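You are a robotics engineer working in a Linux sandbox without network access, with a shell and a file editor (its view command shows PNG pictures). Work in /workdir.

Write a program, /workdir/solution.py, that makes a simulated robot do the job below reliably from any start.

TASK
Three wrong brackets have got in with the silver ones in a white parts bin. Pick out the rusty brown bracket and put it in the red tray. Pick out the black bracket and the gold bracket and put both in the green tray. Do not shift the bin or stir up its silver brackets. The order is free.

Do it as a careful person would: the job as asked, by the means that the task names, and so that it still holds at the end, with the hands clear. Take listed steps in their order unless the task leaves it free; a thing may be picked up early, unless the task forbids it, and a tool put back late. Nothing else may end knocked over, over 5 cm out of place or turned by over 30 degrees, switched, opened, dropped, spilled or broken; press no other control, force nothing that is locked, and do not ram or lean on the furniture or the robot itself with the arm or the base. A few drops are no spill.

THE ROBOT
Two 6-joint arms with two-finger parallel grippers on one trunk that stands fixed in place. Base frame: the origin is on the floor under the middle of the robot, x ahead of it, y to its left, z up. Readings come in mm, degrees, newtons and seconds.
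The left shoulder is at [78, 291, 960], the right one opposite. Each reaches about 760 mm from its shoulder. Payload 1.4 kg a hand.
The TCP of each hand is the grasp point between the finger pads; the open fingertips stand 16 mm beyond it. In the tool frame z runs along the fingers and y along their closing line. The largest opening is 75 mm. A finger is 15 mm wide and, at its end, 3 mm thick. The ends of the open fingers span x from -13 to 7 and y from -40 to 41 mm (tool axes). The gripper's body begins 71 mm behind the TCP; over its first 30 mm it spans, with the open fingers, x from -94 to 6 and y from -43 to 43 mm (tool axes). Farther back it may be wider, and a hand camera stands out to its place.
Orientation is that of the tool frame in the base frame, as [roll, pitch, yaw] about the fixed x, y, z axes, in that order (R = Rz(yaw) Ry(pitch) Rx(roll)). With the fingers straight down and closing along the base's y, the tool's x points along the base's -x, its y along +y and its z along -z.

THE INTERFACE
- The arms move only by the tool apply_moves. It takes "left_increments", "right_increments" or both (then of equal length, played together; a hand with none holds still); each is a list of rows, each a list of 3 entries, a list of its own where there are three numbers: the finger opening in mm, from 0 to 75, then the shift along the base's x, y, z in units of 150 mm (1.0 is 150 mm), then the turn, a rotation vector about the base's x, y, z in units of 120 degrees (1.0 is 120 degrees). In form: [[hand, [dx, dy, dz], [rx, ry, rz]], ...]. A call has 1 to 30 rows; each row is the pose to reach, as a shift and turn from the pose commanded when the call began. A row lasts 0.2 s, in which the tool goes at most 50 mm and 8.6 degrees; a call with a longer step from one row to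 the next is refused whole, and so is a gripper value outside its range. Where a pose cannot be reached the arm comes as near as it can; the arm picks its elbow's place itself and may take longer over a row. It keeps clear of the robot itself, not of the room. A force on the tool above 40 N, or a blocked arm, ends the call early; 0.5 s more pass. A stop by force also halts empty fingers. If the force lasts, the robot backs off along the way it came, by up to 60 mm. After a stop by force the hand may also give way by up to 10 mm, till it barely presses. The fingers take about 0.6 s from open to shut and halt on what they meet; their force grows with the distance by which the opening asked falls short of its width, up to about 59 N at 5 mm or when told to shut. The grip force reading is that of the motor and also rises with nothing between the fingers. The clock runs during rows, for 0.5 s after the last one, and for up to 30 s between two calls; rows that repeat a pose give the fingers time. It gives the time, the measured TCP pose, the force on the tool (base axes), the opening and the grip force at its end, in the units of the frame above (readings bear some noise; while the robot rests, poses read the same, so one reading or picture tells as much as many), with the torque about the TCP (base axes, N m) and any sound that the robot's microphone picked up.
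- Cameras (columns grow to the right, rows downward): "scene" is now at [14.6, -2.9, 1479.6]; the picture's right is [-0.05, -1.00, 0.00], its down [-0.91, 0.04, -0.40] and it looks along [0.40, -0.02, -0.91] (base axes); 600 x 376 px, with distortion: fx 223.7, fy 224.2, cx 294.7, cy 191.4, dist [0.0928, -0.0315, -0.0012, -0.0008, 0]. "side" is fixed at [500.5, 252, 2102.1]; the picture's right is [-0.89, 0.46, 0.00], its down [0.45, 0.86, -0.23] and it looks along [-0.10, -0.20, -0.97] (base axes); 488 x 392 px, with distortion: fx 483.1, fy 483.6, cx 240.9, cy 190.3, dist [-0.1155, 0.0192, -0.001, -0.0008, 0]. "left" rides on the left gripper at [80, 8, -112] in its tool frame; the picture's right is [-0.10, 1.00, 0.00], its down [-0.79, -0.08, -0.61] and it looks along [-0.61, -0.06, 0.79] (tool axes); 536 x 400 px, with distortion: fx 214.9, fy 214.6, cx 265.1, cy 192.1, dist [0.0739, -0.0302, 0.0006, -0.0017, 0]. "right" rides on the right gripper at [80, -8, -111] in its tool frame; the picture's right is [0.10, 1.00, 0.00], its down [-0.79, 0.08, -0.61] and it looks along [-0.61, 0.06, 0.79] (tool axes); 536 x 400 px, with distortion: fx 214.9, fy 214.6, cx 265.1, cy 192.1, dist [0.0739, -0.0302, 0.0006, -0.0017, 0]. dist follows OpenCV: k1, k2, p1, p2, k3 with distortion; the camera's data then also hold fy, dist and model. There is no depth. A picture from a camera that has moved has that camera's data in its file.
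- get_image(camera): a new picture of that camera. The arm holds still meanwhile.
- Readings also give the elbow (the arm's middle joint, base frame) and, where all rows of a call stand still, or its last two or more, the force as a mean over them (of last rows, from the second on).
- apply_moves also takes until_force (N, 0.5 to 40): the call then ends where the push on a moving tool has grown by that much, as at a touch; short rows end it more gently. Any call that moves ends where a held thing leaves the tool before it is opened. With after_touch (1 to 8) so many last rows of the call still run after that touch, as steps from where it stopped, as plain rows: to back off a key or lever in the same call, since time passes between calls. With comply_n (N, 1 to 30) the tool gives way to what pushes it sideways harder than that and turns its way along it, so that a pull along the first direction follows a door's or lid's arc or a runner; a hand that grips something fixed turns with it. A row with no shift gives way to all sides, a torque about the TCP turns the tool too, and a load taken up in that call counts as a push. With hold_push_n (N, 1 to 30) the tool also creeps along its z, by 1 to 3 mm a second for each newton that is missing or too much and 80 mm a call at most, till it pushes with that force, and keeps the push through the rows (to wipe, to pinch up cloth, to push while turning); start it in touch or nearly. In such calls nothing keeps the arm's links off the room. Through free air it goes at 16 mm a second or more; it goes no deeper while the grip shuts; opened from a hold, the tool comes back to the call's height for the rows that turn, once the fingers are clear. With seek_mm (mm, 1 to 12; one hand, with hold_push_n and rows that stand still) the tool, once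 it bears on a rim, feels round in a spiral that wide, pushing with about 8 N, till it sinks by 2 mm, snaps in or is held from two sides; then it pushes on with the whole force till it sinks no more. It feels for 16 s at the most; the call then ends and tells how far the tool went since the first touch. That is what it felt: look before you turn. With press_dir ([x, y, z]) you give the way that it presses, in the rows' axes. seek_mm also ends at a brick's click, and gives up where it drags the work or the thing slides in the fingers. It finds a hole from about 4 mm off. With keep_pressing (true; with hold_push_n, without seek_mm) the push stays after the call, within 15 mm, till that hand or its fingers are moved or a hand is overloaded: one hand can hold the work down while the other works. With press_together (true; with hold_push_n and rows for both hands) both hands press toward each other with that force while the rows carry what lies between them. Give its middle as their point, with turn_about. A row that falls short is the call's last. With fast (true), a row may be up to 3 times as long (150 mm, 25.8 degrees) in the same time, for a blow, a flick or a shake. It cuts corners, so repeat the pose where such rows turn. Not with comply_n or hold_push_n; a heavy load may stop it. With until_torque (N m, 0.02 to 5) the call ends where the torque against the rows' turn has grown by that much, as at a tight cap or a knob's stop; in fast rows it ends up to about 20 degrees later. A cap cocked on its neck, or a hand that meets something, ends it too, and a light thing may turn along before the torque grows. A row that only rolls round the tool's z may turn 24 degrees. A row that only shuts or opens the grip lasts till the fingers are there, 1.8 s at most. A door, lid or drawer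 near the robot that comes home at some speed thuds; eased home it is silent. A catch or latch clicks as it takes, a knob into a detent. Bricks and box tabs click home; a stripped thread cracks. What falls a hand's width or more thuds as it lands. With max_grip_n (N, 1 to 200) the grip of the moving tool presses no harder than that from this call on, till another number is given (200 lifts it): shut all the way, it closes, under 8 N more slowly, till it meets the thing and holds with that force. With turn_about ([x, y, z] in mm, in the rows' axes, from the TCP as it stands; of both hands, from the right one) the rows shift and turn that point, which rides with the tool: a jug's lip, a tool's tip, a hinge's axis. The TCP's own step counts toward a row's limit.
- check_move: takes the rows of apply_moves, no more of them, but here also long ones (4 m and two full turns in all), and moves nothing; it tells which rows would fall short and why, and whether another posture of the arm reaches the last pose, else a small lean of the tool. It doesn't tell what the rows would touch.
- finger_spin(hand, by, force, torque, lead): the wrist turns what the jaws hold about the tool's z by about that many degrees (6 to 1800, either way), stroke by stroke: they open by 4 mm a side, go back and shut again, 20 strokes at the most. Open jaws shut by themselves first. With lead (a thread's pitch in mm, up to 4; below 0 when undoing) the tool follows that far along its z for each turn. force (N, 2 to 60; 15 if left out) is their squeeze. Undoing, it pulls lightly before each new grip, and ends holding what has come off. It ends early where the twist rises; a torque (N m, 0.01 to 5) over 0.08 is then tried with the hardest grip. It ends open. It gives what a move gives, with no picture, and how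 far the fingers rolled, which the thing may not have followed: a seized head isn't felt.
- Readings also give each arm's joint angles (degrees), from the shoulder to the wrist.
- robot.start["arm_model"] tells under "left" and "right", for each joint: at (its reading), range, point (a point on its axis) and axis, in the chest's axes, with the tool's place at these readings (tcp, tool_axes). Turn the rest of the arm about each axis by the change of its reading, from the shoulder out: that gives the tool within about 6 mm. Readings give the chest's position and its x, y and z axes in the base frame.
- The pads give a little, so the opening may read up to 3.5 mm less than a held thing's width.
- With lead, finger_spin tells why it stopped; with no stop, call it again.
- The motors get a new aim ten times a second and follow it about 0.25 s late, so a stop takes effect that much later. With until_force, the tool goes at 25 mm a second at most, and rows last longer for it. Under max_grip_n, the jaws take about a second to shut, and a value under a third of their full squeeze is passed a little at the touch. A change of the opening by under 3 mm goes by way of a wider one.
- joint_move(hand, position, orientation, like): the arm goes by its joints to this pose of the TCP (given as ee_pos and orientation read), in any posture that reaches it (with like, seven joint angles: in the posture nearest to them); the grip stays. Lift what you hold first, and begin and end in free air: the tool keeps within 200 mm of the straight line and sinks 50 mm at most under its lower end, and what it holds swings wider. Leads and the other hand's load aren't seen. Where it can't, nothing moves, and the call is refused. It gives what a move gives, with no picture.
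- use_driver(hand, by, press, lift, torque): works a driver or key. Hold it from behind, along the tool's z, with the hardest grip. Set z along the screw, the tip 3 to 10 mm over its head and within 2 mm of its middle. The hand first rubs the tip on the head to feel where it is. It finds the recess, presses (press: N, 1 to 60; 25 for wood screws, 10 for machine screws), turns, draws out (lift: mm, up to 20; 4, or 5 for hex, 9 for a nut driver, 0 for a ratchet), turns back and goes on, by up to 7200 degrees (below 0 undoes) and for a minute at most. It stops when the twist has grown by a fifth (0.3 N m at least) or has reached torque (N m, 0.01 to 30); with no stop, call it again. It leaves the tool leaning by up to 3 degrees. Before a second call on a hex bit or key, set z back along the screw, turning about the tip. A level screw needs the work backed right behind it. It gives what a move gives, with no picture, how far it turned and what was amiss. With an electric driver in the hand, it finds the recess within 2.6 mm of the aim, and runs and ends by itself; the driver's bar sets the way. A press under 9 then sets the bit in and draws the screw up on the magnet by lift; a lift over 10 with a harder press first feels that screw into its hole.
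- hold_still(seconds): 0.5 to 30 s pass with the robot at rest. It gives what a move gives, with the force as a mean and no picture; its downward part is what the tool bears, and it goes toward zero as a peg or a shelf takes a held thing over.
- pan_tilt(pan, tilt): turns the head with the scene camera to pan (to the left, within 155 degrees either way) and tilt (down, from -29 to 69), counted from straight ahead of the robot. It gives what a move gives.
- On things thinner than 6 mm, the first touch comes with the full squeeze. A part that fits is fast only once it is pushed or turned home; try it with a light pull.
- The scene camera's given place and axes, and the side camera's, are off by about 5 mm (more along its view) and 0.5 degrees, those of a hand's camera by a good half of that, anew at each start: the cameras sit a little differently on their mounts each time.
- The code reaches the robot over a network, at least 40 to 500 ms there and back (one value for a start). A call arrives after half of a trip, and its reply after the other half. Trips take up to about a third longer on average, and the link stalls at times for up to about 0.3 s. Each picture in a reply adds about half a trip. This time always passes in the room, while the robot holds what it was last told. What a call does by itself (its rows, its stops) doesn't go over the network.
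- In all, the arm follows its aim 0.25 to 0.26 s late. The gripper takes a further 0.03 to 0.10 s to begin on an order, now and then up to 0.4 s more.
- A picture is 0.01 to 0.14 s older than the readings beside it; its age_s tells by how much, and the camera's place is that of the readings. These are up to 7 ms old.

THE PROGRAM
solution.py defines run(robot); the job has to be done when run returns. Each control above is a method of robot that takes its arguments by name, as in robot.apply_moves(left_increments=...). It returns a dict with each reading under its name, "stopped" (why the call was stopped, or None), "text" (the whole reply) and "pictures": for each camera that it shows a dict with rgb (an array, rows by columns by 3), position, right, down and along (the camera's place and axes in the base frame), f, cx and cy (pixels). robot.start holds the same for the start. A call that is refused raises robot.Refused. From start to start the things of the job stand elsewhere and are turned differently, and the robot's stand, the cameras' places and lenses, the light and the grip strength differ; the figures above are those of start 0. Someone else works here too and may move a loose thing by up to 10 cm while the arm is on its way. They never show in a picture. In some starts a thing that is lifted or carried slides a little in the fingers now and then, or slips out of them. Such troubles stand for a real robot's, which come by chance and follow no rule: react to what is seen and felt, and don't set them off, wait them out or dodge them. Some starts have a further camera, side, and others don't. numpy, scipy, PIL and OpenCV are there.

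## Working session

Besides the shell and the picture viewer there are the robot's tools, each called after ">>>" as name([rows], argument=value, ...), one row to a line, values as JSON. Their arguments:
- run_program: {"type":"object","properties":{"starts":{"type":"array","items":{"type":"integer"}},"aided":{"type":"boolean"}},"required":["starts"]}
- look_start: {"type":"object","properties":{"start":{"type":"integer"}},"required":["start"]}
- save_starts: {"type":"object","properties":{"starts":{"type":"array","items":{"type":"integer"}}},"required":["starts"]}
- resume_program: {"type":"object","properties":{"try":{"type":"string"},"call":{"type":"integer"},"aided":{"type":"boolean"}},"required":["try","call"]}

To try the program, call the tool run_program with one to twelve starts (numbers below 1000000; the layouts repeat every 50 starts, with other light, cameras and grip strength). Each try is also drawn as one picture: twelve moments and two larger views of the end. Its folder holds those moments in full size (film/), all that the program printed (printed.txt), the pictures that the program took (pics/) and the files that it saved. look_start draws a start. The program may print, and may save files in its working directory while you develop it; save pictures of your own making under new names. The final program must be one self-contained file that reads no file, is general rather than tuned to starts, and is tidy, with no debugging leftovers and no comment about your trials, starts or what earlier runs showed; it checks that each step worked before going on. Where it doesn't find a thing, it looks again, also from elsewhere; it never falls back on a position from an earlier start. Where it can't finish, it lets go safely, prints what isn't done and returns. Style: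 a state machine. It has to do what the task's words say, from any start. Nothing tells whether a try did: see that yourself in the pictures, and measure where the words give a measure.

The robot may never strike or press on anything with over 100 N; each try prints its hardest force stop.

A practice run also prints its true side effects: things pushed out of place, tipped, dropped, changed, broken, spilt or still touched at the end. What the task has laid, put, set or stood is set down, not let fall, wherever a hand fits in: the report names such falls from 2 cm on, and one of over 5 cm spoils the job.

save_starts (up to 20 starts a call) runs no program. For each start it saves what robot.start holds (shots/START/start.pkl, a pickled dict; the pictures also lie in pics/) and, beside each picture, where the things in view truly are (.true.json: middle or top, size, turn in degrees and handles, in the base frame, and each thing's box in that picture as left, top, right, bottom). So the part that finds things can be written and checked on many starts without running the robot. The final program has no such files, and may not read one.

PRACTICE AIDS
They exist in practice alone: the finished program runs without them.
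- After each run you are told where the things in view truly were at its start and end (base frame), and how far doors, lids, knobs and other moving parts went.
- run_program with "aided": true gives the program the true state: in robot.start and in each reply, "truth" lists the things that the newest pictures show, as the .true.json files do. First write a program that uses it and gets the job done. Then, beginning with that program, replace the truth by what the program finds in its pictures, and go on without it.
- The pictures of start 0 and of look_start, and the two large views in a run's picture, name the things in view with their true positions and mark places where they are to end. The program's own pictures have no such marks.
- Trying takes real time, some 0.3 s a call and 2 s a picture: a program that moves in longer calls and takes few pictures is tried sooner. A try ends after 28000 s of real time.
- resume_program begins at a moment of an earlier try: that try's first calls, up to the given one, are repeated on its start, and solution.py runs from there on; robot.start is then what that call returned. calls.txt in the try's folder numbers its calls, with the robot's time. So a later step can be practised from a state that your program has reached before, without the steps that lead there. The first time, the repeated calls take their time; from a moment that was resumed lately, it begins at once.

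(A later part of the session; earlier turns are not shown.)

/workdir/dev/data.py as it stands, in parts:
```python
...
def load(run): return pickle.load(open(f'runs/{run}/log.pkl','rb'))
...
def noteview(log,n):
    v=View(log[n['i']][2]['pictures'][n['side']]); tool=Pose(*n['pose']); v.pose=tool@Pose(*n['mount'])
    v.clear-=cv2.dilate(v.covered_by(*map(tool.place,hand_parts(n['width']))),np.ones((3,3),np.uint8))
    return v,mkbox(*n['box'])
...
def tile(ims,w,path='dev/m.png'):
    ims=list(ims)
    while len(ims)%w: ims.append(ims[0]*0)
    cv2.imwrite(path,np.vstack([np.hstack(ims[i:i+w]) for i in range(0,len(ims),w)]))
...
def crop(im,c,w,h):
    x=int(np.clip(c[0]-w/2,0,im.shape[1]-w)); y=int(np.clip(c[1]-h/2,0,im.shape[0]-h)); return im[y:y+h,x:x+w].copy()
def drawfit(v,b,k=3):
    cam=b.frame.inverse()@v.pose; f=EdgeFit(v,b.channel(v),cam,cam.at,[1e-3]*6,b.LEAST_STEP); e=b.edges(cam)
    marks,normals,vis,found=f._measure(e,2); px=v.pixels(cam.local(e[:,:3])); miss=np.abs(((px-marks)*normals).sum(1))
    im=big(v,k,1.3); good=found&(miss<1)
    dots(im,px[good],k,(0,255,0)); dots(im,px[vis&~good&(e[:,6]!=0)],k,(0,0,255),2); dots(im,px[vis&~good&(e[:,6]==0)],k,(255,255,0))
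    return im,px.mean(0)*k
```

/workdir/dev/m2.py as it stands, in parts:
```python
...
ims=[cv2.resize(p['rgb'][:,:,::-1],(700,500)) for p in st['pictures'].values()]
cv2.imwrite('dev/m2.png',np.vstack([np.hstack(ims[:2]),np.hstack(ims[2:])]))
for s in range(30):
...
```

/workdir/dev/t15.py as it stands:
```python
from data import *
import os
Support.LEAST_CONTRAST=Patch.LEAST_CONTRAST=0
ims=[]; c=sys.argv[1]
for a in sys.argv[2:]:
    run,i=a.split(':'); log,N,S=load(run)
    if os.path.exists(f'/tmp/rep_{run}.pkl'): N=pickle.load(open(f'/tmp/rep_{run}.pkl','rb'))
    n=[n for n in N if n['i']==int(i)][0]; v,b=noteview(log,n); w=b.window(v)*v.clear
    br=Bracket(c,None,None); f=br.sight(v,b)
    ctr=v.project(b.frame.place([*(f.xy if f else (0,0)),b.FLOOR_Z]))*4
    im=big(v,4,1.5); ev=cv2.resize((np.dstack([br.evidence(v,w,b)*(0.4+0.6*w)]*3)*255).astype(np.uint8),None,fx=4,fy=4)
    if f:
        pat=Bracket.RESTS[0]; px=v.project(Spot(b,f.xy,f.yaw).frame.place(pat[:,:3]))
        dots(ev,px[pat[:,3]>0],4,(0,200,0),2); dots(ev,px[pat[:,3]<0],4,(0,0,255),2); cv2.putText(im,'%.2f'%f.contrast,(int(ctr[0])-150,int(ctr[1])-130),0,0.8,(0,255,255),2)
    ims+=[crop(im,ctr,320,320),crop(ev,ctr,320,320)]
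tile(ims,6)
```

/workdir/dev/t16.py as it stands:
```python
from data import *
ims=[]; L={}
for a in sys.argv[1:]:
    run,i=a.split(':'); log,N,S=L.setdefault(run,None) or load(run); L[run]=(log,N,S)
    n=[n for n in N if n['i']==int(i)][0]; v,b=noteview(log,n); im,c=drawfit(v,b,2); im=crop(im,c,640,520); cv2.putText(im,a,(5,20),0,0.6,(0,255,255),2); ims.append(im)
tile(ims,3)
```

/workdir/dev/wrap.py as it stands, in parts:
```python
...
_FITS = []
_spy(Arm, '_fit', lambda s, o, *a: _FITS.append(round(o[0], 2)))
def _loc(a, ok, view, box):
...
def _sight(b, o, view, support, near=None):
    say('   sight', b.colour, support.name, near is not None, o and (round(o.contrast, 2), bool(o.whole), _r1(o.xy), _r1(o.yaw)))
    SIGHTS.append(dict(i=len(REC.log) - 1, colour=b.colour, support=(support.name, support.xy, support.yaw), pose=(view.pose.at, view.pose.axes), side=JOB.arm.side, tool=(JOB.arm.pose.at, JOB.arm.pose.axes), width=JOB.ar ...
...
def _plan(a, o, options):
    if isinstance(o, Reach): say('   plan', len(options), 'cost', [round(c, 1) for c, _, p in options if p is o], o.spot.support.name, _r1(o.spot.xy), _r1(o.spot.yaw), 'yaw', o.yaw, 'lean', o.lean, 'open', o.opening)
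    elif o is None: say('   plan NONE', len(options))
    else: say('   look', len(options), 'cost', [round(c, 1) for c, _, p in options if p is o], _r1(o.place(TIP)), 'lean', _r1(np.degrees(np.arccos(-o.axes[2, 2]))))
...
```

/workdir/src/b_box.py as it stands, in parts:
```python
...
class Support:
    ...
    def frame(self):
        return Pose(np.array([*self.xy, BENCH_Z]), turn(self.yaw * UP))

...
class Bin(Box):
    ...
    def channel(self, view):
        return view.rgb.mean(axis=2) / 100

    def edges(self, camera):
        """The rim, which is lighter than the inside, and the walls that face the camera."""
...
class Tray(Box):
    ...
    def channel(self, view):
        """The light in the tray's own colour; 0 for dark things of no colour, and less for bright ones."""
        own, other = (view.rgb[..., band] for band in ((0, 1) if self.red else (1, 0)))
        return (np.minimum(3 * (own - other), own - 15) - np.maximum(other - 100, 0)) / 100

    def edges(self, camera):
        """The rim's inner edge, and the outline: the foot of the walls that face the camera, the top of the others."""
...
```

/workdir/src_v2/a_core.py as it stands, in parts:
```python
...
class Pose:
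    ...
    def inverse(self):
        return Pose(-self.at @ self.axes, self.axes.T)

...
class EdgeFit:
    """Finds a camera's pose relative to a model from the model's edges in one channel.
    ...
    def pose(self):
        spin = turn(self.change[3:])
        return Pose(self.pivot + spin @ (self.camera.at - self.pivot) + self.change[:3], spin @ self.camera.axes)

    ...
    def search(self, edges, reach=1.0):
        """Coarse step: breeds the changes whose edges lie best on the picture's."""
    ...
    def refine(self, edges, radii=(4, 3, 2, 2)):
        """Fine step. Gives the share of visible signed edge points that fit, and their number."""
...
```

>>> run_program(starts=[100,103,104,106,107,109,112,113,114,116,124,139])

```text
start 100: the program ran to its end; ended at 169 s after 95 calls; force stops 0; side effects: none; picture: runs/014_start100/film.png
truly, at the start (base frame, mm): black bracket middle [426.0, 20.0, 824.0], turned 0.0 degrees; pass tray middle [391.0, 257.0, 794.0], turned 125.0 degrees; yellow zinc bracket middle [426.0, -7.0, 824.0], turned 0.0 degrees; rusty bracket middle [426.0, 47.0, 824.0], turned 0.0 degrees; reject tray middle [428.0, -223.0, 794.0], turned 8.0 degrees; steel bracket middle [474.0, 57.0, 824.0], turned -179.0 degrees; steel bracket middle [478.0, 41.0, 824.0], turned 177.0 degrees; white parts bin middle [450.0, 20.0, 813.0], turned -90.0 degrees; steel bracket middle [467.0, 12.0, 824.0], turned 117.0 degrees; steel bracket middle [475.0, 12.0, 827.0], turned 165.0 degrees; steel bracket middle [485.0, 26.0, 826.0], turned -93.0 degrees; steel bracket middle [472.0, 1.0, 829.0], turned 153.0 degrees; steel bracket middle [473.0, -2.0, 829.0], turned 153.0 degrees; steel bracket middle [492.0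, 3.0, 831.0], turned 85.0 degrees; steel bracket middle [474.0, -19.0, 826.0], turned -13.0 degrees; steel bracket middle [477.0, -18.0, 824.0], turned -11.0 degrees
truly, at the end (base frame, mm): black bracket middle [403.0, 238.0, 788.0], turned 12.0 degrees; pass tray middle [391.0, 257.0, 794.0], turned 125.0 degrees; yellow zinc bracket middle [373.0, 272.0, 788.0], turned -6.0 degrees; rusty bracket middle [426.0, -223.0, 788.0], turned 11.0 degrees; reject tray middle [428.0, -223.0, 794.0], turned 8.0 degrees
SETBACK 64 inspect black the bin was not where it had been seen
calls 96 cpu 26 done [True, True, True]

start 103: the program ran to its end; ended at 169 s after 87 calls; force stops 0; side effects: none; picture: runs/014_start103/film.png
truly, at the start (base frame, mm): black bracket middle [426.0, 70.0, 824.0], turned 0.0 degrees; pass tray middle [439.0, 355.0, 794.0], turned 162.0 degrees; yellow zinc bracket middle [426.0, 43.0, 824.0], turned 0.0 degrees; rusty bracket middle [426.0, 97.0, 824.0], turned 0.0 degrees; reject tray middle [390.0, -174.0, 794.0], turned 156.0 degrees; steel bracket middle [474.0, 107.0, 824.0], turned -179.0 degrees; steel bracket middle [478.0, 91.0, 824.0], turned 177.0 degrees; steel bracket middle [474.0, 31.0, 826.0], turned -13.0 degrees; steel bracket middle [473.0, 48.0, 829.0], turned 153.0 degrees; steel bracket middle [472.0, 51.0, 829.0], turned 153.0 degrees; white parts bin middle [450.0, 70.0, 813.0], turned -90.0 degrees; steel bracket middle [467.0, 62.0, 824.0], turned 117.0 degrees; steel bracket middle [485.0, 76.0, 826.0], turned -93.0 degrees; steel bracket middle [475.0, 62.0, 827.0], turned 165.0 degrees; steel bracket middle [492.0, 53.0, 831.0], turned 85.0 degrees; steel bracket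 middle [621.0, 324.0, 784.0], turned -26.0 degrees
truly, at the end (base frame, mm): black bracket middle [460.0, 348.0, 788.0], turned -16.0 degrees; pass tray middle [439.0, 355.0, 794.0], turned 162.0 degrees; yellow zinc bracket middle [416.0, 357.0, 788.0], turned 9.0 degrees; rusty bracket middle [387.0, -180.0, 788.0], turned 60.0 degrees; reject tray middle [390.0, -174.0, 794.0], turned 156.0 degrees
calls 88 cpu 26 done [True, True, True]

start 104: the program ran to its end; ended at 156 s after 93 calls; force stops 0; side effects: none; picture: runs/014_start104/film.png
truly, at the start (base frame, mm): black bracket middle [426.0, 20.0, 824.0], turned 0.0 degrees; pass tray middle [379.0, 201.0, 794.0], turned -144.0 degrees; yellow zinc bracket middle [426.0, -7.0, 824.0], turned 0.0 degrees; rusty bracket middle [426.0, 47.0, 824.0], turned 0.0 degrees; reject tray middle [479.0, -135.0, 794.0], turned -130.0 degrees; steel bracket middle [474.0, 57.0, 824.0], turned -179.0 degrees; steel bracket middle [478.0, 41.0, 824.0], turned 177.0 degrees; steel bracket middle [474.0, -19.0, 826.0], turned -13.0 degrees; steel bracket middle [473.0, -2.0, 829.0], turned 153.0 degrees; steel bracket middle [472.0, 1.0, 829.0], turned 153.0 degrees; steel bracket middle [477.0, -18.0, 824.0], turned -11.0 degrees; white parts bin middle [450.0, 20.0, 813.0], turned -90.0 degrees; steel bracket middle [467.0, 12.0, 824.0], turned 117.0 degrees; steel bracket middle [475.0, 12.0, 827.0], turned 165.0 degrees; steel bracket middle [485.0, 26.0, 826.0], turned -93.0 degrees; steel bracket middle [492.0, 3.0, 831.0], turned 85.0 degrees
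truly, at the end (base frame, mm): black bracket middle [396.0, 216.0, 788.0], turned -37.0 degrees; pass tray middle [379.0, 201.0, 794.0], turned -144.0 degrees; yellow zinc bracket middle [358.0, 194.0, 788.0], turned -16.0 degrees; rusty bracket middle [472.0, -140.0, 788.0], turned 44.0 degrees; reject tray middle [479.0, -135.0, 794.0], turned -130.0 degrees
calls 94 cpu 25 done [True, True, True]

start 106: the program ran to its end; ended at 147 s after 89 calls; force stops 0; side effects: none; picture: runs/014_start106/film.png
truly, at the start (base frame, mm): black bracket middle [426.0, 20.0, 824.0], turned 0.0 degrees; pass tray middle [470.0, 308.0, 794.0], turned 102.0 degrees; yellow zinc bracket middle [426.0, -7.0, 824.0], turned 0.0 degrees; rusty bracket middle [426.0, 47.0, 824.0], turned 0.0 degrees; reject tray middle [437.0, -139.0, 794.0], turned -73.0 degrees; steel bracket middle [474.0, -19.0, 826.0], turned -13.0 degrees; steel bracket middle [472.0, 1.0, 829.0], turned 153.0 degrees; steel bracket middle [473.0, -2.0, 829.0], turned 153.0 degrees; steel bracket middle [467.0, 12.0, 824.0], turned 117.0 degrees; steel bracket middle [477.0, -18.0, 824.0], turned -11.0 degrees; white parts bin middle [450.0, 20.0, 813.0], turned -90.0 degrees; steel bracket middle [475.0, 12.0, 827.0], turned 165.0 degrees; steel bracket middle [492.0, 3.0, 831.0], turned 85.0 degrees; steel bracket middle [485.0, 26.0, 826.0], turned -93.0 degrees; steel bracket middle [478.0, 41.0, 824.0], turned 177.0 degrees; steel bracket middle [474.0, 57.0, 824.0], turned -179.0 degrees
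truly, at the end (base frame, mm): black bracket middle [453.0, 329.0, 788.0], turned 0.0 degrees; pass tray middle [470.0, 307.0, 794.0], turned 102.0 degrees; yellow zinc bracket middle [471.0, 285.0, 788.0], turned 0.0 degrees; rusty bracket middle [439.0, -138.0, 789.0], turned 24.0 degrees; reject tray middle [437.0, -139.0, 794.0], turned -73.0 degrees
calls 90 cpu 25 done [True, True, True]

start 107: the program ran to its end; ended at 154 s after 91 calls; force stops 0; side effects: none; picture: runs/014_start107/film.png
truly, at the start (base frame, mm): black bracket middle [476.0, 20.0, 824.0], turned 0.0 degrees; pass tray middle [494.0, 182.0, 794.0], turned -174.0 degrees; yellow zinc bracket middle [476.0, -7.0, 824.0], turned 0.0 degrees; rusty bracket middle [476.0, 47.0, 824.0], turned 0.0 degrees; reject tray middle [461.0, -119.0, 794.0], turned -101.0 degrees; steel bracket middle [524.0, 57.0, 824.0], turned -179.0 degrees; white parts bin middle [500.0, 20.0, 813.0], turned -90.0 degrees; steel bracket middle [528.0, 41.0, 824.0], turned 177.0 degrees; steel bracket middle [517.0, 12.0, 824.0], turned 117.0 degrees; steel bracket middle [525.0, 12.0, 827.0], turned 165.0 degrees; steel bracket middle [535.0, 26.0, 826.0], turned -93.0 degrees; steel bracket middle [523.0, -2.0, 829.0], turned 153.0 degrees; steel bracket middle [542.0, 3.0, 831.0], turned 85.0 degrees; steel bracket middle [524.0, -19.0, 826.0], turned -13.0 degrees; steel bracket middle [527.0, -18.0, 824.0], turned -11.0 degrees; steel bracket middle [671.0, 273.0, 784.0], turned -26.0 degrees
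truly, at the end (base frame, mm): black bracket middle [516.0, 185.0, 788.0], turned 6.0 degrees; pass tray middle [494.0, 182.0, 794.0], turned -174.0 degrees; yellow zinc bracket middle [470.0, 181.0, 788.0], turned 5.0 degrees; rusty bracket middle [454.0, -117.0, 788.0], turned -12.0 degrees; reject tray middle [461.0, -119.0, 794.0], turned -101.0 degrees
calls 92 cpu 27 done [True, True, True]

start 109: the program ran to its end; ended at 154 s after 93 calls; force stops 0; side effects: none; picture: runs/014_start109/film.png
truly, at the start (base frame, mm): black bracket middle [426.0, 70.0, 824.0], turned 0.0 degrees; pass tray middle [474.0, 277.0, 794.0], turned -167.0 degrees; yellow zinc bracket middle [426.0, 43.0, 824.0], turned 0.0 degrees; rusty bracket middle [426.0, 97.0, 824.0], turned 0.0 degrees; reject tray middle [517.0, -186.0, 794.0], turned 112.0 degrees; steel bracket middle [474.0, 107.0, 824.0], turned -179.0 degrees; steel bracket middle [478.0, 91.0, 824.0], turned 177.0 degrees; white parts bin middle [450.0, 70.0, 813.0], turned -90.0 degrees; steel bracket middle [467.0, 62.0, 824.0], turned 117.0 degrees; steel bracket middle [475.0, 62.0, 827.0], turned 165.0 degrees; steel bracket middle [473.0, 48.0, 829.0], turned 153.0 degrees; steel bracket middle [485.0, 76.0, 826.0], turned -93.0 degrees; steel bracket middle [474.0, 31.0, 826.0], turned -13.0 degrees; steel bracket middle [492.0, 53.0, 831.0], turned 85.0 degrees; steel bracket middle [621.0, 324.0, 784.0], turned -26.0 degrees; steel bracket middle [675.0, 250.0, 784.0], turned -85.0 degrees
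truly, at the end (base frame, mm): black bracket middle [497.0, 281.0, 789.0], turned -1.0 degrees; pass tray middle [474.0, 277.0, 794.0], turned -167.0 degrees; yellow zinc bracket middle [452.0, 271.0, 788.0], turned -5.0 degrees; rusty bracket middle [521.0, -183.0, 788.0], turned 12.0 degrees; reject tray middle [517.0, -186.0, 794.0], turned 112.0 degrees
truly, parts that move: lamp button slides from 0 (shut) to 2 (open) mm: -0 at the start, -0 to -0 on the way, -0 at the end
calls 94 cpu 25 done [True, True, True]

start 112: the program ran to its end; ended at 175 s after 99 calls; force stops 0; side effects: none; picture: runs/014_start112/film.png
truly, at the start (base frame, mm): black bracket middle [426.0, 70.0, 824.0], turned 0.0 degrees; pass tray middle [423.0, 289.0, 794.0], turned 112.0 degrees; yellow zinc bracket middle [426.0, 43.0, 824.0], turned 0.0 degrees; rusty bracket middle [426.0, 97.0, 824.0], turned 0.0 degrees; reject tray middle [493.0, -125.0, 794.0], turned 21.0 degrees; steel bracket middle [474.0, 107.0, 824.0], turned -179.0 degrees; steel bracket middle [478.0, 91.0, 824.0], turned 177.0 degrees; white parts bin middle [450.0, 70.0, 813.0], turned -90.0 degrees; steel bracket middle [467.0, 62.0, 824.0], turned 117.0 degrees; steel bracket middle [485.0, 76.0, 826.0], turned -93.0 degrees; steel bracket middle [475.0, 62.0, 827.0], turned 165.0 degrees; steel bracket middle [472.0, 51.0, 829.0], turned 153.0 degrees; steel bracket middle [473.0, 48.0, 829.0], turned 153.0 degrees; steel bracket middle [492.0, 53.0, 831.0], turned 85.0 degrees; steel bracket middle [474.0, 31.0, 826.0], turned -13.0 degrees; steel bracket middle [477.0, 32.0, 824.0], turned -11.0 degrees
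truly, at the end (base frame, mm): black bracket middle [421.0, 269.0, 788.0], turned 3.0 degrees; pass tray middle [423.0, 289.0, 794.0], turned 112.0 degrees; yellow zinc bracket middle [408.0, 307.0, 788.0], turned -5.0 degrees; rusty bracket middle [492.0, -124.0, 788.0], turned 24.0 degrees; reject tray middle [493.0, -125.0, 794.0], turned 21.0 degrees
SETBACK 14 inspect rusty the bin was not where it had been seen
calls 100 cpu 35 done [True, True, True]

start 113: the program ran to its end; ended at 143 s after 88 calls; force stops 0; side effects: none; picture: runs/014_start113/film.png
truly, at the start (base frame, mm): black bracket middle [476.0, 20.0, 824.0], turned 0.0 degrees; pass tray middle [552.0, 163.0, 794.0], turned -86.0 degrees; yellow zinc bracket middle [476.0, -7.0, 824.0], turned 0.0 degrees; rusty bracket middle [476.0, 47.0, 824.0], turned 0.0 degrees; reject tray middle [460.0, -170.0, 794.0], turned 40.0 degrees; steel bracket middle [524.0, 57.0, 824.0], turned -179.0 degrees; steel bracket middle [528.0, 41.0, 824.0], turned 177.0 degrees; white parts bin middle [500.0, 20.0, 813.0], turned -90.0 degrees; steel bracket middle [517.0, 12.0, 824.0], turned 117.0 degrees; steel bracket middle [525.0, 12.0, 827.0], turned 165.0 degrees; steel bracket middle [524.0, -19.0, 826.0], turned -13.0 degrees; steel bracket middle [535.0, 26.0, 826.0], turned -93.0 degrees; steel bracket middle [522.0, 1.0, 829.0], turned 153.0 degrees; steel bracket middle [523.0, -2.0, 829.0], turned 153.0 degrees; steel bracket middle [542.0, 3.0, 831.0], turned 85.0 degrees; steel bracket middle [671.0, 274.0, 784.0], turned -26.0 degrees
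truly, at the end (base frame, mm): black bracket middle [551.0, 185.0, 788.0], turned -15.0 degrees; pass tray middle [552.0, 163.0, 794.0], turned -86.0 degrees; yellow zinc bracket middle [554.0, 143.0, 789.0], turned -15.0 degrees; rusty bracket middle [462.0, -173.0, 788.0], turned 15.0 degrees; reject tray middle [460.0, -170.0, 794.0], turned 40.0 degrees
truly, parts that move: lamp button slides from 0 (shut) to 2 (open) mm: -0 at the start, -0 to -0 on the way, -0 at the end
calls 89 cpu 22 done [True, True, True]

start 114: the program ran to its end; ended at 202 s after 118 calls; force stops 0; side effects: none; picture: runs/014_start114/film.png
truly, at the start (base frame, mm): black bracket middle [426.0, -30.0, 824.0], turned 0.0 degrees; pass tray middle [563.0, 113.0, 794.0], turned -43.0 degrees; yellow zinc bracket middle [426.0, -57.0, 824.0], turned 0.0 degrees; rusty bracket middle [426.0, -3.0, 824.0], turned 0.0 degrees; reject tray middle [458.0, -242.0, 794.0], turned 90.0 degrees; steel bracket middle [474.0, 7.0, 824.0], turned -179.0 degrees; white parts bin middle [450.0, -30.0, 813.0], turned -90.0 degrees; steel bracket middle [478.0, -9.0, 824.0], turned 177.0 degrees; steel bracket middle [467.0, -38.0, 824.0], turned 117.0 degrees; steel bracket middle [475.0, -38.0, 827.0], turned 165.0 degrees; steel bracket middle [472.0, -49.0, 829.0], turned 153.0 degrees; steel bracket middle [485.0, -24.0, 826.0], turned -93.0 degrees; steel bracket middle [473.0, -52.0, 829.0], turned 153.0 degrees; steel bracket middle [474.0, -69.0, 826.0], turned -13.0 degrees; steel bracket middle [492.0, -47.0, 831.0], turned 85.0 degrees; steel bracket middle [621.0, 224.0, 784.0], turned -26.0 degrees
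truly, at the end (base frame, mm): black bracket middle [585.0, 100.0, 788.0], turned -23.0 degrees; pass tray middle [563.0, 113.0, 794.0], turned -43.0 degrees; yellow zinc bracket middle [550.0, 128.0, 788.0], turned -39.0 degrees; rusty bracket middle [450.0, -244.0, 788.0], turned 8.0 degrees; reject tray middle [458.0, -242.0, 794.0], turned 90.0 degrees; sample button middle [603.0, 605.0, 821.0], slid to -0.0 (shut 0.0, open 2.0)
truly, parts that move: sample button slides from 0 (shut) to 2 (open) mm: -0 at the start, -0 to -0 on the way, -0 at the end; lamp button slides from 0 (shut) to 2 (open) mm: -0 at the start, -0 to -0 on the way, -0 at the end
SETBACK 75 approach black it had moved
SETBACK 90 descend black the hand didn't get down to its goal
calls 119 cpu 34 done [True, True, True]

start 116: the program ran to its end; ended at 170 s after 88 calls; force stops 0; side effects: none; picture: runs/014_start116/film.png
truly, at the start (base frame, mm): black bracket middle [426.0, 70.0, 824.0], turned 0.0 degrees; pass tray middle [401.0, 321.0, 794.0], turned 2.0 degrees; yellow zinc bracket middle [426.0, 43.0, 824.0], turned 0.0 degrees; rusty bracket middle [426.0, 97.0, 824.0], turned 0.0 degrees; reject tray middle [537.0, -88.0, 794.0], turned 127.0 degrees; steel bracket middle [474.0, 107.0, 824.0], turned -179.0 degrees; steel bracket middle [478.0, 91.0, 824.0], turned 177.0 degrees; white parts bin middle [450.0, 70.0, 813.0], turned -90.0 degrees; steel bracket middle [467.0, 62.0, 824.0], turned 117.0 degrees; steel bracket middle [474.0, 31.0, 826.0], turned -13.0 degrees; steel bracket middle [475.0, 62.0, 827.0], turned 165.0 degrees; steel bracket middle [473.0, 48.0, 829.0], turned 153.0 degrees; steel bracket middle [485.0,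 76.0, 826.0], turned -93.0 degrees; steel bracket middle [492.0, 53.0, 831.0], turned 85.0 degrees; steel bracket middle [621.0, 324.0, 784.0], turned -26.0 degrees
truly, at the end (base frame, mm): black bracket middle [425.0, 324.0, 789.0], turned 5.0 degrees; pass tray middle [401.0, 321.0, 794.0], turned 2.0 degrees; yellow zinc bracket middle [376.0, 322.0, 788.0], turned 2.0 degrees; rusty bracket middle [530.0, -95.0, 788.0], turned 43.0 degrees; reject tray middle [537.0, -88.0, 794.0], turned 127.0 degrees
calls 89 cpu 26 done [True, True, True]

start 124: the program ran to its end; ended at 191 s after 92 calls; force stops 0; side effects: none; picture: runs/014_start124/film.png
truly, at the start (base frame, mm): black bracket middle [426.0, 20.0, 824.0], turned 0.0 degrees; pass tray middle [342.0, 258.0, 794.0], turned -174.0 degrees; yellow zinc bracket middle [426.0, -7.0, 824.0], turned 0.0 degrees; rusty bracket middle [426.0, 47.0, 824.0], turned 0.0 degrees; reject tray middle [566.0, -203.0, 794.0], turned -7.0 degrees; steel bracket middle [474.0, 57.0, 824.0], turned -179.0 degrees; white parts bin middle [450.0, 20.0, 813.0], turned -90.0 degrees; steel bracket middle [467.0, 12.0, 824.0], turned 117.0 degrees; steel bracket middle [478.0, 41.0, 824.0], turned 177.0 degrees; steel bracket middle [475.0, 12.0, 827.0], turned 165.0 degrees; steel bracket middle [472.0, 1.0, 829.0], turned 153.0 degrees; steel bracket middle [473.0, -2.0, 829.0], turned 153.0 degrees; steel bracket middle [485.0, 26.0, 826.0], turned -93.0 degrees; steel bracket middle [474.0, -19.0, 826.0], turned -13.0 degrees; steel bracket middle [492.0, 3.0, 831.0], turned 85.0 degrees
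truly, at the end (base frame, mm): black bracket middle [361.0, 258.0, 789.0], turned -11.0 degrees; pass tray middle [342.0, 258.0, 794.0], turned -174.0 degrees; yellow zinc bracket middle [319.0, 256.0, 788.0], turned -11.0 degrees; rusty bracket middle [564.0, -204.0, 788.0], turned -9.0 degrees; reject tray middle [566.0, -203.0, 794.0], turned -7.0 degrees
truly, parts that move: lamp button slides from 0 (shut) to 2 (open) mm: -0 at the start, -0 to -0 on the way, -0 at the end
calls 93 cpu 28 done [True, True, True]

start 139: the program ran to its end; ended at 176 s after 92 calls; force stops 0; side effects: none; picture: runs/014_start139/film.png
truly, at the start (base frame, mm): black bracket middle [315.0, -287.0, 824.0], turned -45.0 degrees; pass tray middle [429.0, -90.0, 794.0], turned 68.0 degrees; yellow zinc bracket middle [296.0, -306.0, 824.0], turned -45.0 degrees; rusty bracket middle [335.0, -268.0, 824.0], turned -45.0 degrees; reject tray middle [209.0, -499.0, 794.0], turned -16.0 degrees; steel bracket middle [333.0, -336.0, 829.0], turned 108.0 degrees; steel bracket middle [335.0, -334.0, 829.0], turned 108.0 degrees; steel bracket middle [322.0, -349.0, 826.0], turned -58.0 degrees; steel bracket middle [325.0, -350.0, 824.0], turned -56.0 degrees; steel bracket middle [339.0, -322.0, 824.0], turned 72.0 degrees; steel bracket middle [345.0, -327.0, 827.0], turned 120.0 degrees; steel bracket middle [350.0, -346.0, 831.0], turned 40.0 degrees; steel bracket middle [362.0, -324.0, 826.0], turned -138.0 degrees; white parts bin middle [332.0, -304.0, 813.0], turned -135.0 degrees; steel bracket middle [367.0, -309.0, 824.0], turned 132.0 degrees; steel bracket middle [376.0, -295.0, 824.0], turned 136.0 degrees
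truly, at the end (base frame, mm): black bracket middle [439.0, -68.0, 789.0], turned -8.0 degrees; pass tray middle [429.0, -90.0, 794.0], turned 68.0 degrees; yellow zinc bracket middle [420.0, -111.0, 788.0], turned 30.0 degrees; rusty bracket middle [208.0, -497.0, 788.0], turned -32.0 degrees; reject tray middle [209.0, -499.0, 794.0], turned -16.0 degrees; steel bracket middle [322.0, -349.0, 826.0], turned -58.0 degrees; steel bracket middle [325.0, -350.0, 824.0], turned -56.0 degrees; steel bracket middle [333.0, -336.0, 829.0], turned 108.0 degrees; steel bracket middle [334.0, -334.0, 829.0], turned 108.0 degrees; steel bracket middle [350.0, -346.0, 831.0], turned 41.0 degrees; steel bracket middle [345.0, -327.0, 827.0], turned 120.0 degrees; steel bracket middle [339.0, -322.0, 824.0], turned 73.0 degrees; steel bracket middle [361.0, -324.0, 826.0], turned -138.0 degrees; white parts bin middle [332.0, -304.0, 813.0], turned -135.0 degrees; steel bracket middle [366.0, -309.0, 824.0], turned 132.0 degrees; steel bracket middle [376.0, -295.0, 824.0], turned 136.0 degrees
calls 93 cpu 27 done [True, True, True]
```

```bash
cd /workdir; sed -i 's/\[round(c, 1) for c, _, p in options if p is o\]/[round(float(c), 1) for c, _, p in options if p is o]/g; s/round(o\[0\], 2)/round(float(o[0]), 2)/; s/round(o.contrast, 2)/round(float(o.contrast), 2)/' dev/wrap.py; f(){ awk -v a=$2 -v b=$3 '$1>=a && $1<=b' runs/014_start$1/trace.txt | sed 's/np.float64//g' | cut -c1-215; }; f 100 58 66; echo; f 112 6 16; echo; f 114 66 100; export PYTHONPATH=$PYTHONPATH:dev; python dev/t16.py 014_start100:63 014_start112:13 014_start114:74 014_start114:85 014_start114:87 014_start114:89
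```

```text
 58    look 108 cost [(0.6)] [421.6, 6.0, 888.0] lean 15.0
 59 INSPECT black left w 75.0
 60    locate bin True [(1.0)] box [445.7, 9.6] 0.0 tip [-24.2, -1.7, 70.5] lvl [3.6, 2.0] -2.5 J [39.1, 39.8, 65.8, 59.6, 98.3, 31.2] F [-4.8, 4.0, -0.9]
 60    sight black bin False ((0.93), False, [-25.0, -0.5], 1.3)
 60 LOOK_OUT black left w 75.0
 61    look 108 cost [(0.6)] [428.4, -29.0, 888.0] lean 15.0
 62 INSPECT black left w 75.0
 63    locate bin False [(0.51), (0.53), (0.51), (0.12), (0.62)] box [445.7, 9.6] 0.0 tip [-18.0, -39.0, 69.4] lvl [3.6, 2.0] -2.5 J [41.4, 45.8, 55.9, 61.1, 81.6, -26.3] F [-5.0, 5.2, -1.9]
 63 SETBACK the bin was not where it had been seen
 63 RECOVER black left w 75.0
 64 SURVEY black left w 75.0

  6    seek bin 1.11 [453.8, 71.0] 0.4
  6    seek red tray 1.47 [493.0, -122.7] 21.9
  6    seek green tray 1.52 [423.0, 287.6] -66.4
  6 CHOOSE rusty left w 75.2
  6 LOOK_OUT rusty right w 75.1
  7    look 108 cost [(1.0)] [417.7, 48.6, 888.0] lean 25.0
  9 INSPECT rusty right w 75.1
 10    calib right True [81.6, -6.1, -113.8]
 10    locate bin True [(0.96)] box [445.4, 89.6] 4.6 tip [-33.2, -39.3, 60.7] lvl [-2.0, 4.8] -9.5 J [44.4, 38.4, 70.2, 46.3, 90.7, 1.4] F [-1.1, -0.4, 0.9]
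 10    sight rusty bin False ((0.84), False, [-24.0, 26.7], -1.4)
 10 LOOK_OUT rusty right w 75.1
 11    look 108 cost [(1.6)] [413.1, 114.9, 888.0] lean 25.0
 12 INSPECT rusty right w 75.1
 13    locate bin False [(0.49), (0.49), (0.57), (0.05), (0.53)] box [445.4, 89.6] 4.6 tip [-30.2, 28.2, 70.1] lvl [-2.0, 4.8] -9.5 J [48.5, 48.8, 51.0, 53.7, 79.4, -28.9] F [-0.6, -1.5, 0.1]
 13 SETBACK the bin was not where it had been seen
 13 RECOVER rusty right w 75.1
 14 SURVEY rusty right w 75.1

 67 INSPECT gold left w 22.2
 68    locate green tray True [(0.97)] box [562.9, 109.1] -39.2 tip [-24.1, 1.1, 104.3] lvl [0.7, 0.5] -0.0 J [18.8, 43.5, 62.1, 50.1, 83.0, -15.5] F [-1.0, -0.1, -1.7]
 68    sight gold green tray False ((0.6), False, [-18.3, 1.2], -173.0)
 68 CHOOSE gold left w 22.2
 68 LOOK_OUT black left w 22.2
 69    look 108 cost [(0.6)] [432.3, -13.2, 888.0] lean 15.0
 70 INSPECT black left w 75.1
 71    locate bin True [(0.91)] box [446.7, -34.9] 3.4 tip [-15.9, 22.9, 67.7] lvl [0.3, 0.7] -0.9 J [40.1, 47.1, 54.0, 65.2, 81.7, -29.8] F [-5.4, 4.4, -1.8]
 71    sight black bin False ((0.69), True, [-22.7, 0.3], 153.2)
 71 APPROACH black left w 75.1
 72    plan 64 cost [(3.8)] bin [-22.7, 0.3] 153.2 yaw 180 lean 18 open 25
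 74    locate bin True [(1.0)] box [447.3, -35.8] 3.7 tip [-23.8, 2.0, 68.9] lvl [1.3, 1.2] -2.1 J [43.2, 45.5, 56.7, 59.8, 96.4, 18.9] F [2.8, -0.9, 1.2]
 74    sight black bin True ((0.78), False, [-25.7, 0.4], 1.1)
 74 SETBACK it had moved
 74 RECOVER black left w 24.4
 75 CHOOSE black left w 24.4
 75 LOOK_OUT black left w 24.4
 76    look 108 cost [(0.6)] [431.4, -14.1, 888.0] lean 15.0
 77 INSPECT black left w 74.7
 78    locate bin True [(0.92)] box [447.8, -33.1] 3.8 tip [-15.0, 18.6, 71.1] lvl [0.5, 0.7] -0.8 J [40.3, 46.3, 54.7, 64.0, 82.1, -29.9] F [-6.0, 4.1, -1.1]
 78    sight black bin False ((0.74), True, [-24.0, 1.2], 2.8)
 78 APPROACH black left w 74.7
 79    plan 52 cost [(1.6)] bin [-24.0, 1.2] 2.8 yaw 0 lean 18 open 25
 81    locate bin True [(1.0)] box [449.0, -35.4] 3.3 tip [-26.8, 3.7, 69.1] lvl [1.7, 1.9] -1.2 J [43.6, 47.9, 52.3, 67.0, 104.1, 48.5] F [-5.1, 5.2, -1.8]
 81    sight black bin True ((0.88), False, [-26.4, -0.2], -0.5)
 81 DESCEND black left w 24.6
 83    locate bin True [(1.0)] box [448.8, -36.2] 3.4 tip [-25.0, -0.1, 30.1] lvl [2.0, 1.9] -2.5 J [43.6, 46.4, 63.8, 54.3, 102.9, 44.9] F [5.3, -4.2, 1.0]
 83    sight black bin True ((0.82), True, [-20.9, -0.2], 177.6)
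 85    locate bin True [(0.97)] box [449.8, -34.8] 3.7 tip [-24.0, -1.1, 13.5] lvl [1.9, 1.7] -1.5 J [43.3, 47.6, 65.7, 51.1, 102.2, 42.9] F [-4.0, 3.2, 1.3]
 85    sight black bin True ((0.85), True, [-18.8, -0.7], 175.4)
 87    locate bin True [(0.99)] box [450.0, -35.0] 3.7 tip [-19.2, -2.7, 15.1] lvl [1.9, 1.7] -1.7 J [43.0, 48.1, 64.4, 51.1, 101.8, 40.7] F [-5.3, 3.1, -0.1]
 87    sight black bin True ((0.81), False, [-14.6, -1.4], -6.6)
 89    locate bin True [(0.98)] box [450.0, -35.0] 3.7 tip [-19.0, -3.5, 14.3] lvl [1.9, 1.6] -2.3 J [43.0, 48.1, 64.5, 50.5, 101.2, 38.7] F [4.0, -4.5, 0.1]
 89    sight black bin True ((0.77), False, [-15.2, -1.0], -2.4)
 89 SETBACK the hand didn't get down to its goal
 89 RECOVER black left w 24.6
 91 CHOOSE black left w 24.6
 91 LOOK_OUT black left w 24.6
 92    look 108 cost [(0.6)] [434.0, -13.4, 888.0] lean 15.0
 93 INSPECT black left w 75.1
 94    locate bin True [(0.93)] box [448.2, -33.2] 3.8 tip [-13.3, 19.4, 70.4] lvl [0.5, 0.6] -0.7 J [39.9, 46.1, 55.4, 63.2, 81.8, -29.6] F [-5.4, 3.4, -1.7]
 94    sight black bin False ((0.69), True, [-24.5, 1.2], 5.6)
 94 APPROACH black left w 75.1
 95    plan 52 cost [(2.3)] bin [-24.5, 1.2] 5.6 yaw 0 lean 18 open 25
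 97    locate bin True [(0.99)] box [449.2, -35.0] 3.4 tip [-27.8, 3.2, 69.9] lvl [1.8, 1.9] -1.1 J [43.6, 48.7, 50.6, 69.0, 104.5, 51.6] F [-4.3, 5.7, -1.3]
 97    sight black bin True ((0.89), False, [-26.5, -0.1], -0.6)
 97 DESCEND black left w 24.7
 99    locate bin True [(0.99)] box [449.7, -35.2] 3.5 tip [-26.9, 1.2, 31.3] lvl [1.9, 1.8] -2.7 J [43.5, 46.0, 64.1, 54.6, 102.9, 45.1] F [3.8, -3.8, 0.8]
 99    sight black bin True ((0.83), False, [-21.0, -0.2], 176.9)
```

View /workdir/dev/m.png

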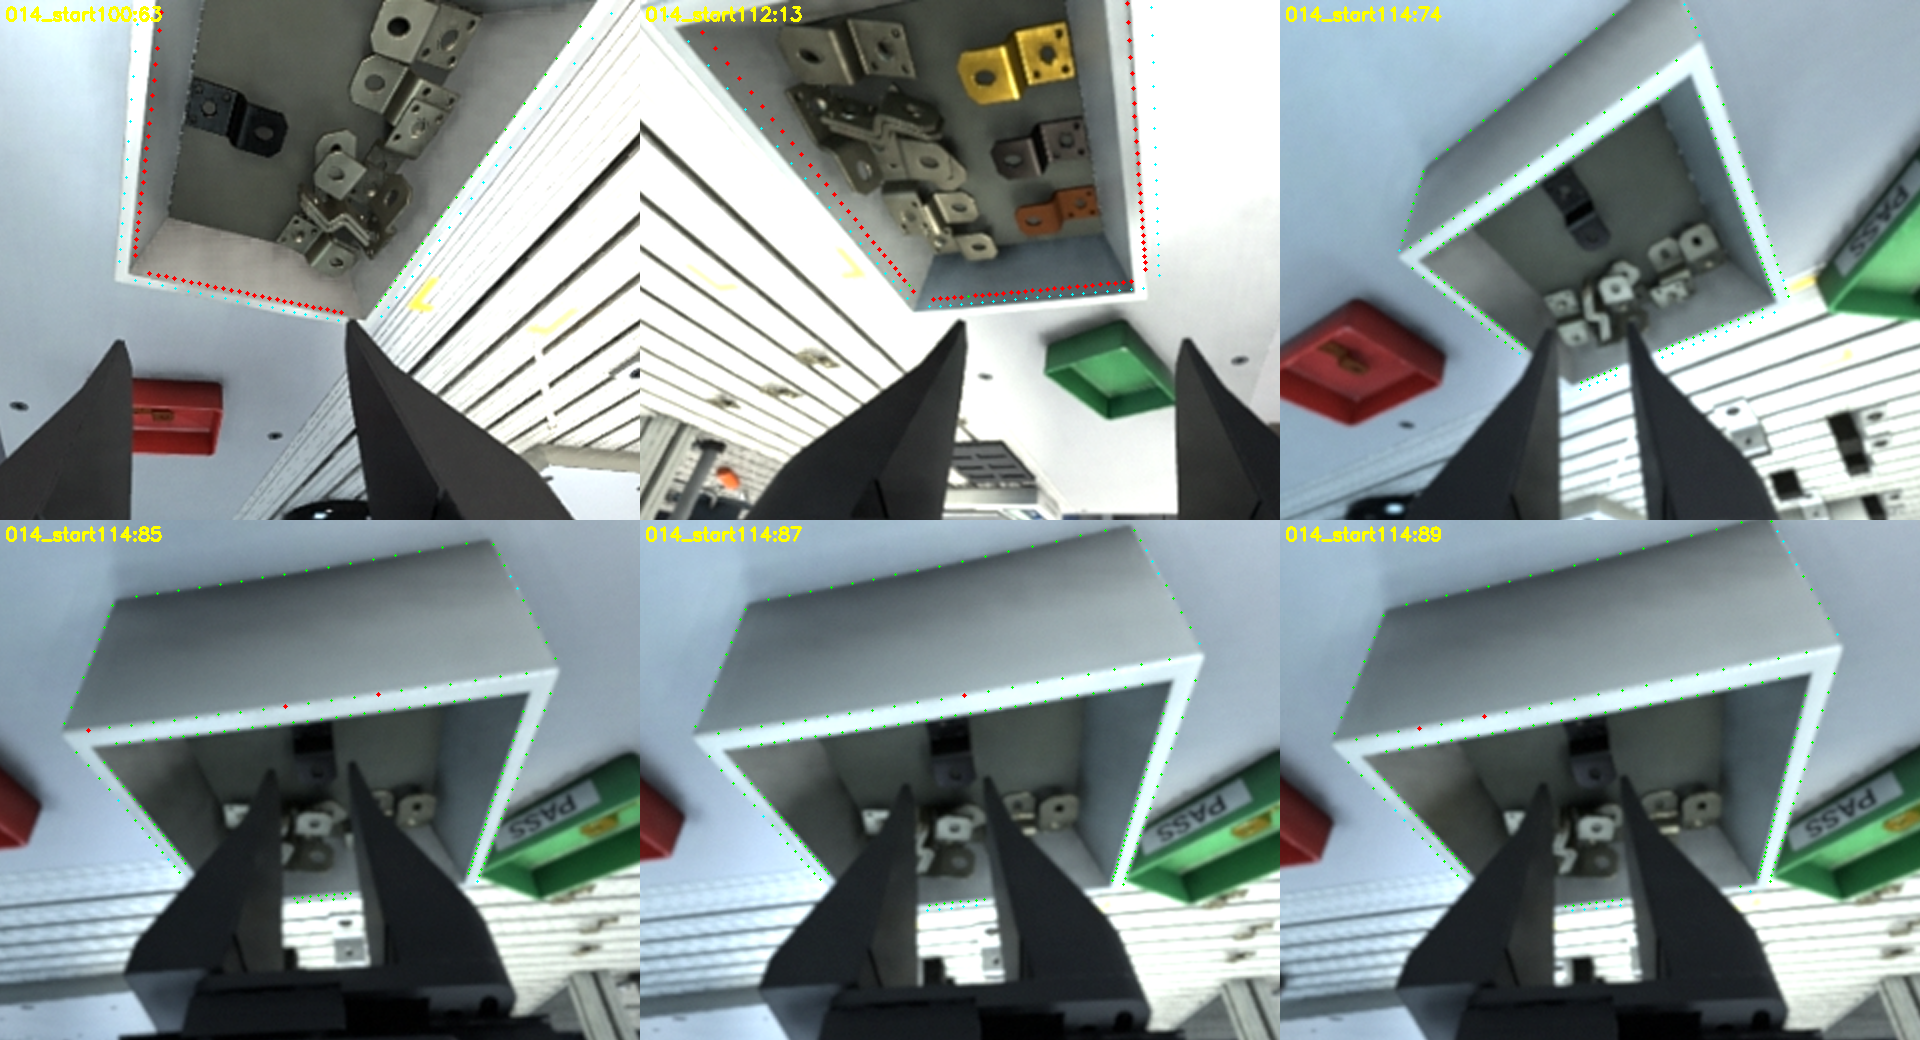

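```bash
cd /workdir; export PYTHONPATH=$PYTHONPATH:dev; cat > dev/t28.py <<'E'
from data import *
ims=[]
for a in sys.argv[1:]:
    run,i=a.split(':'); log,N,S=load(run); n=[n for n in N if n['i']==int(i)][0]; v,b=noteview(log,n)
    tool=b.frame.inverse()@Pose(*n['pose']); mount=Pose(*n['mount'])
    fit = EdgeFit(v, b.channel(v), tool @ mount, tool.at, np.array([9, 9, 5, 2.5, 2.5, 3.5]), b.LEAST_STEP)
    fit.search(b.edges(fit.pose())[::2]); print(fit.change); fit.refine(b.edges(fit.pose()), (4, 3)); print(fit.change,fit.refine(b.edges(fit.pose()), (2, 2)),fit.change)
    v.pose=b.frame@fit.pose(); im,c=drawfit(v,b,3); ims.append(crop(im,c-[0,100],950,800))
tile(ims,2,'dev/m2.png')
E
python dev/t28.py 014_start100:63 014_start112:13; python dev/t15.py black 014_start114:71 014_start114:78 014_start114:94; python - <<'E'
import cv2,numpy as np
a=cv2.imread('dev/m2.png'); b=cv2.imread('dev/m.png'); cv2.imwrite('dev/m.png',np.vstack([a,b[:,:1900]]))
E
```

```text
[ 0.2  4.1  0.2 -1.  -0.7 -0.2]
[ 0.3  0.9 -0.6  0.2 -0.7  0. ] (0.5333333333333333, 40) [ 0.4  0.6 -0.8  0.4 -0.5  0. ]
[-4.7 -6.5 -0.2  0.9  0.6  1. ]
[-5.  -6.4  1.   1.   0.8  0.6] (0.48863636363636365, 43) [-4.5 -6.2  0.6  1.2  0.9  0.6]
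```

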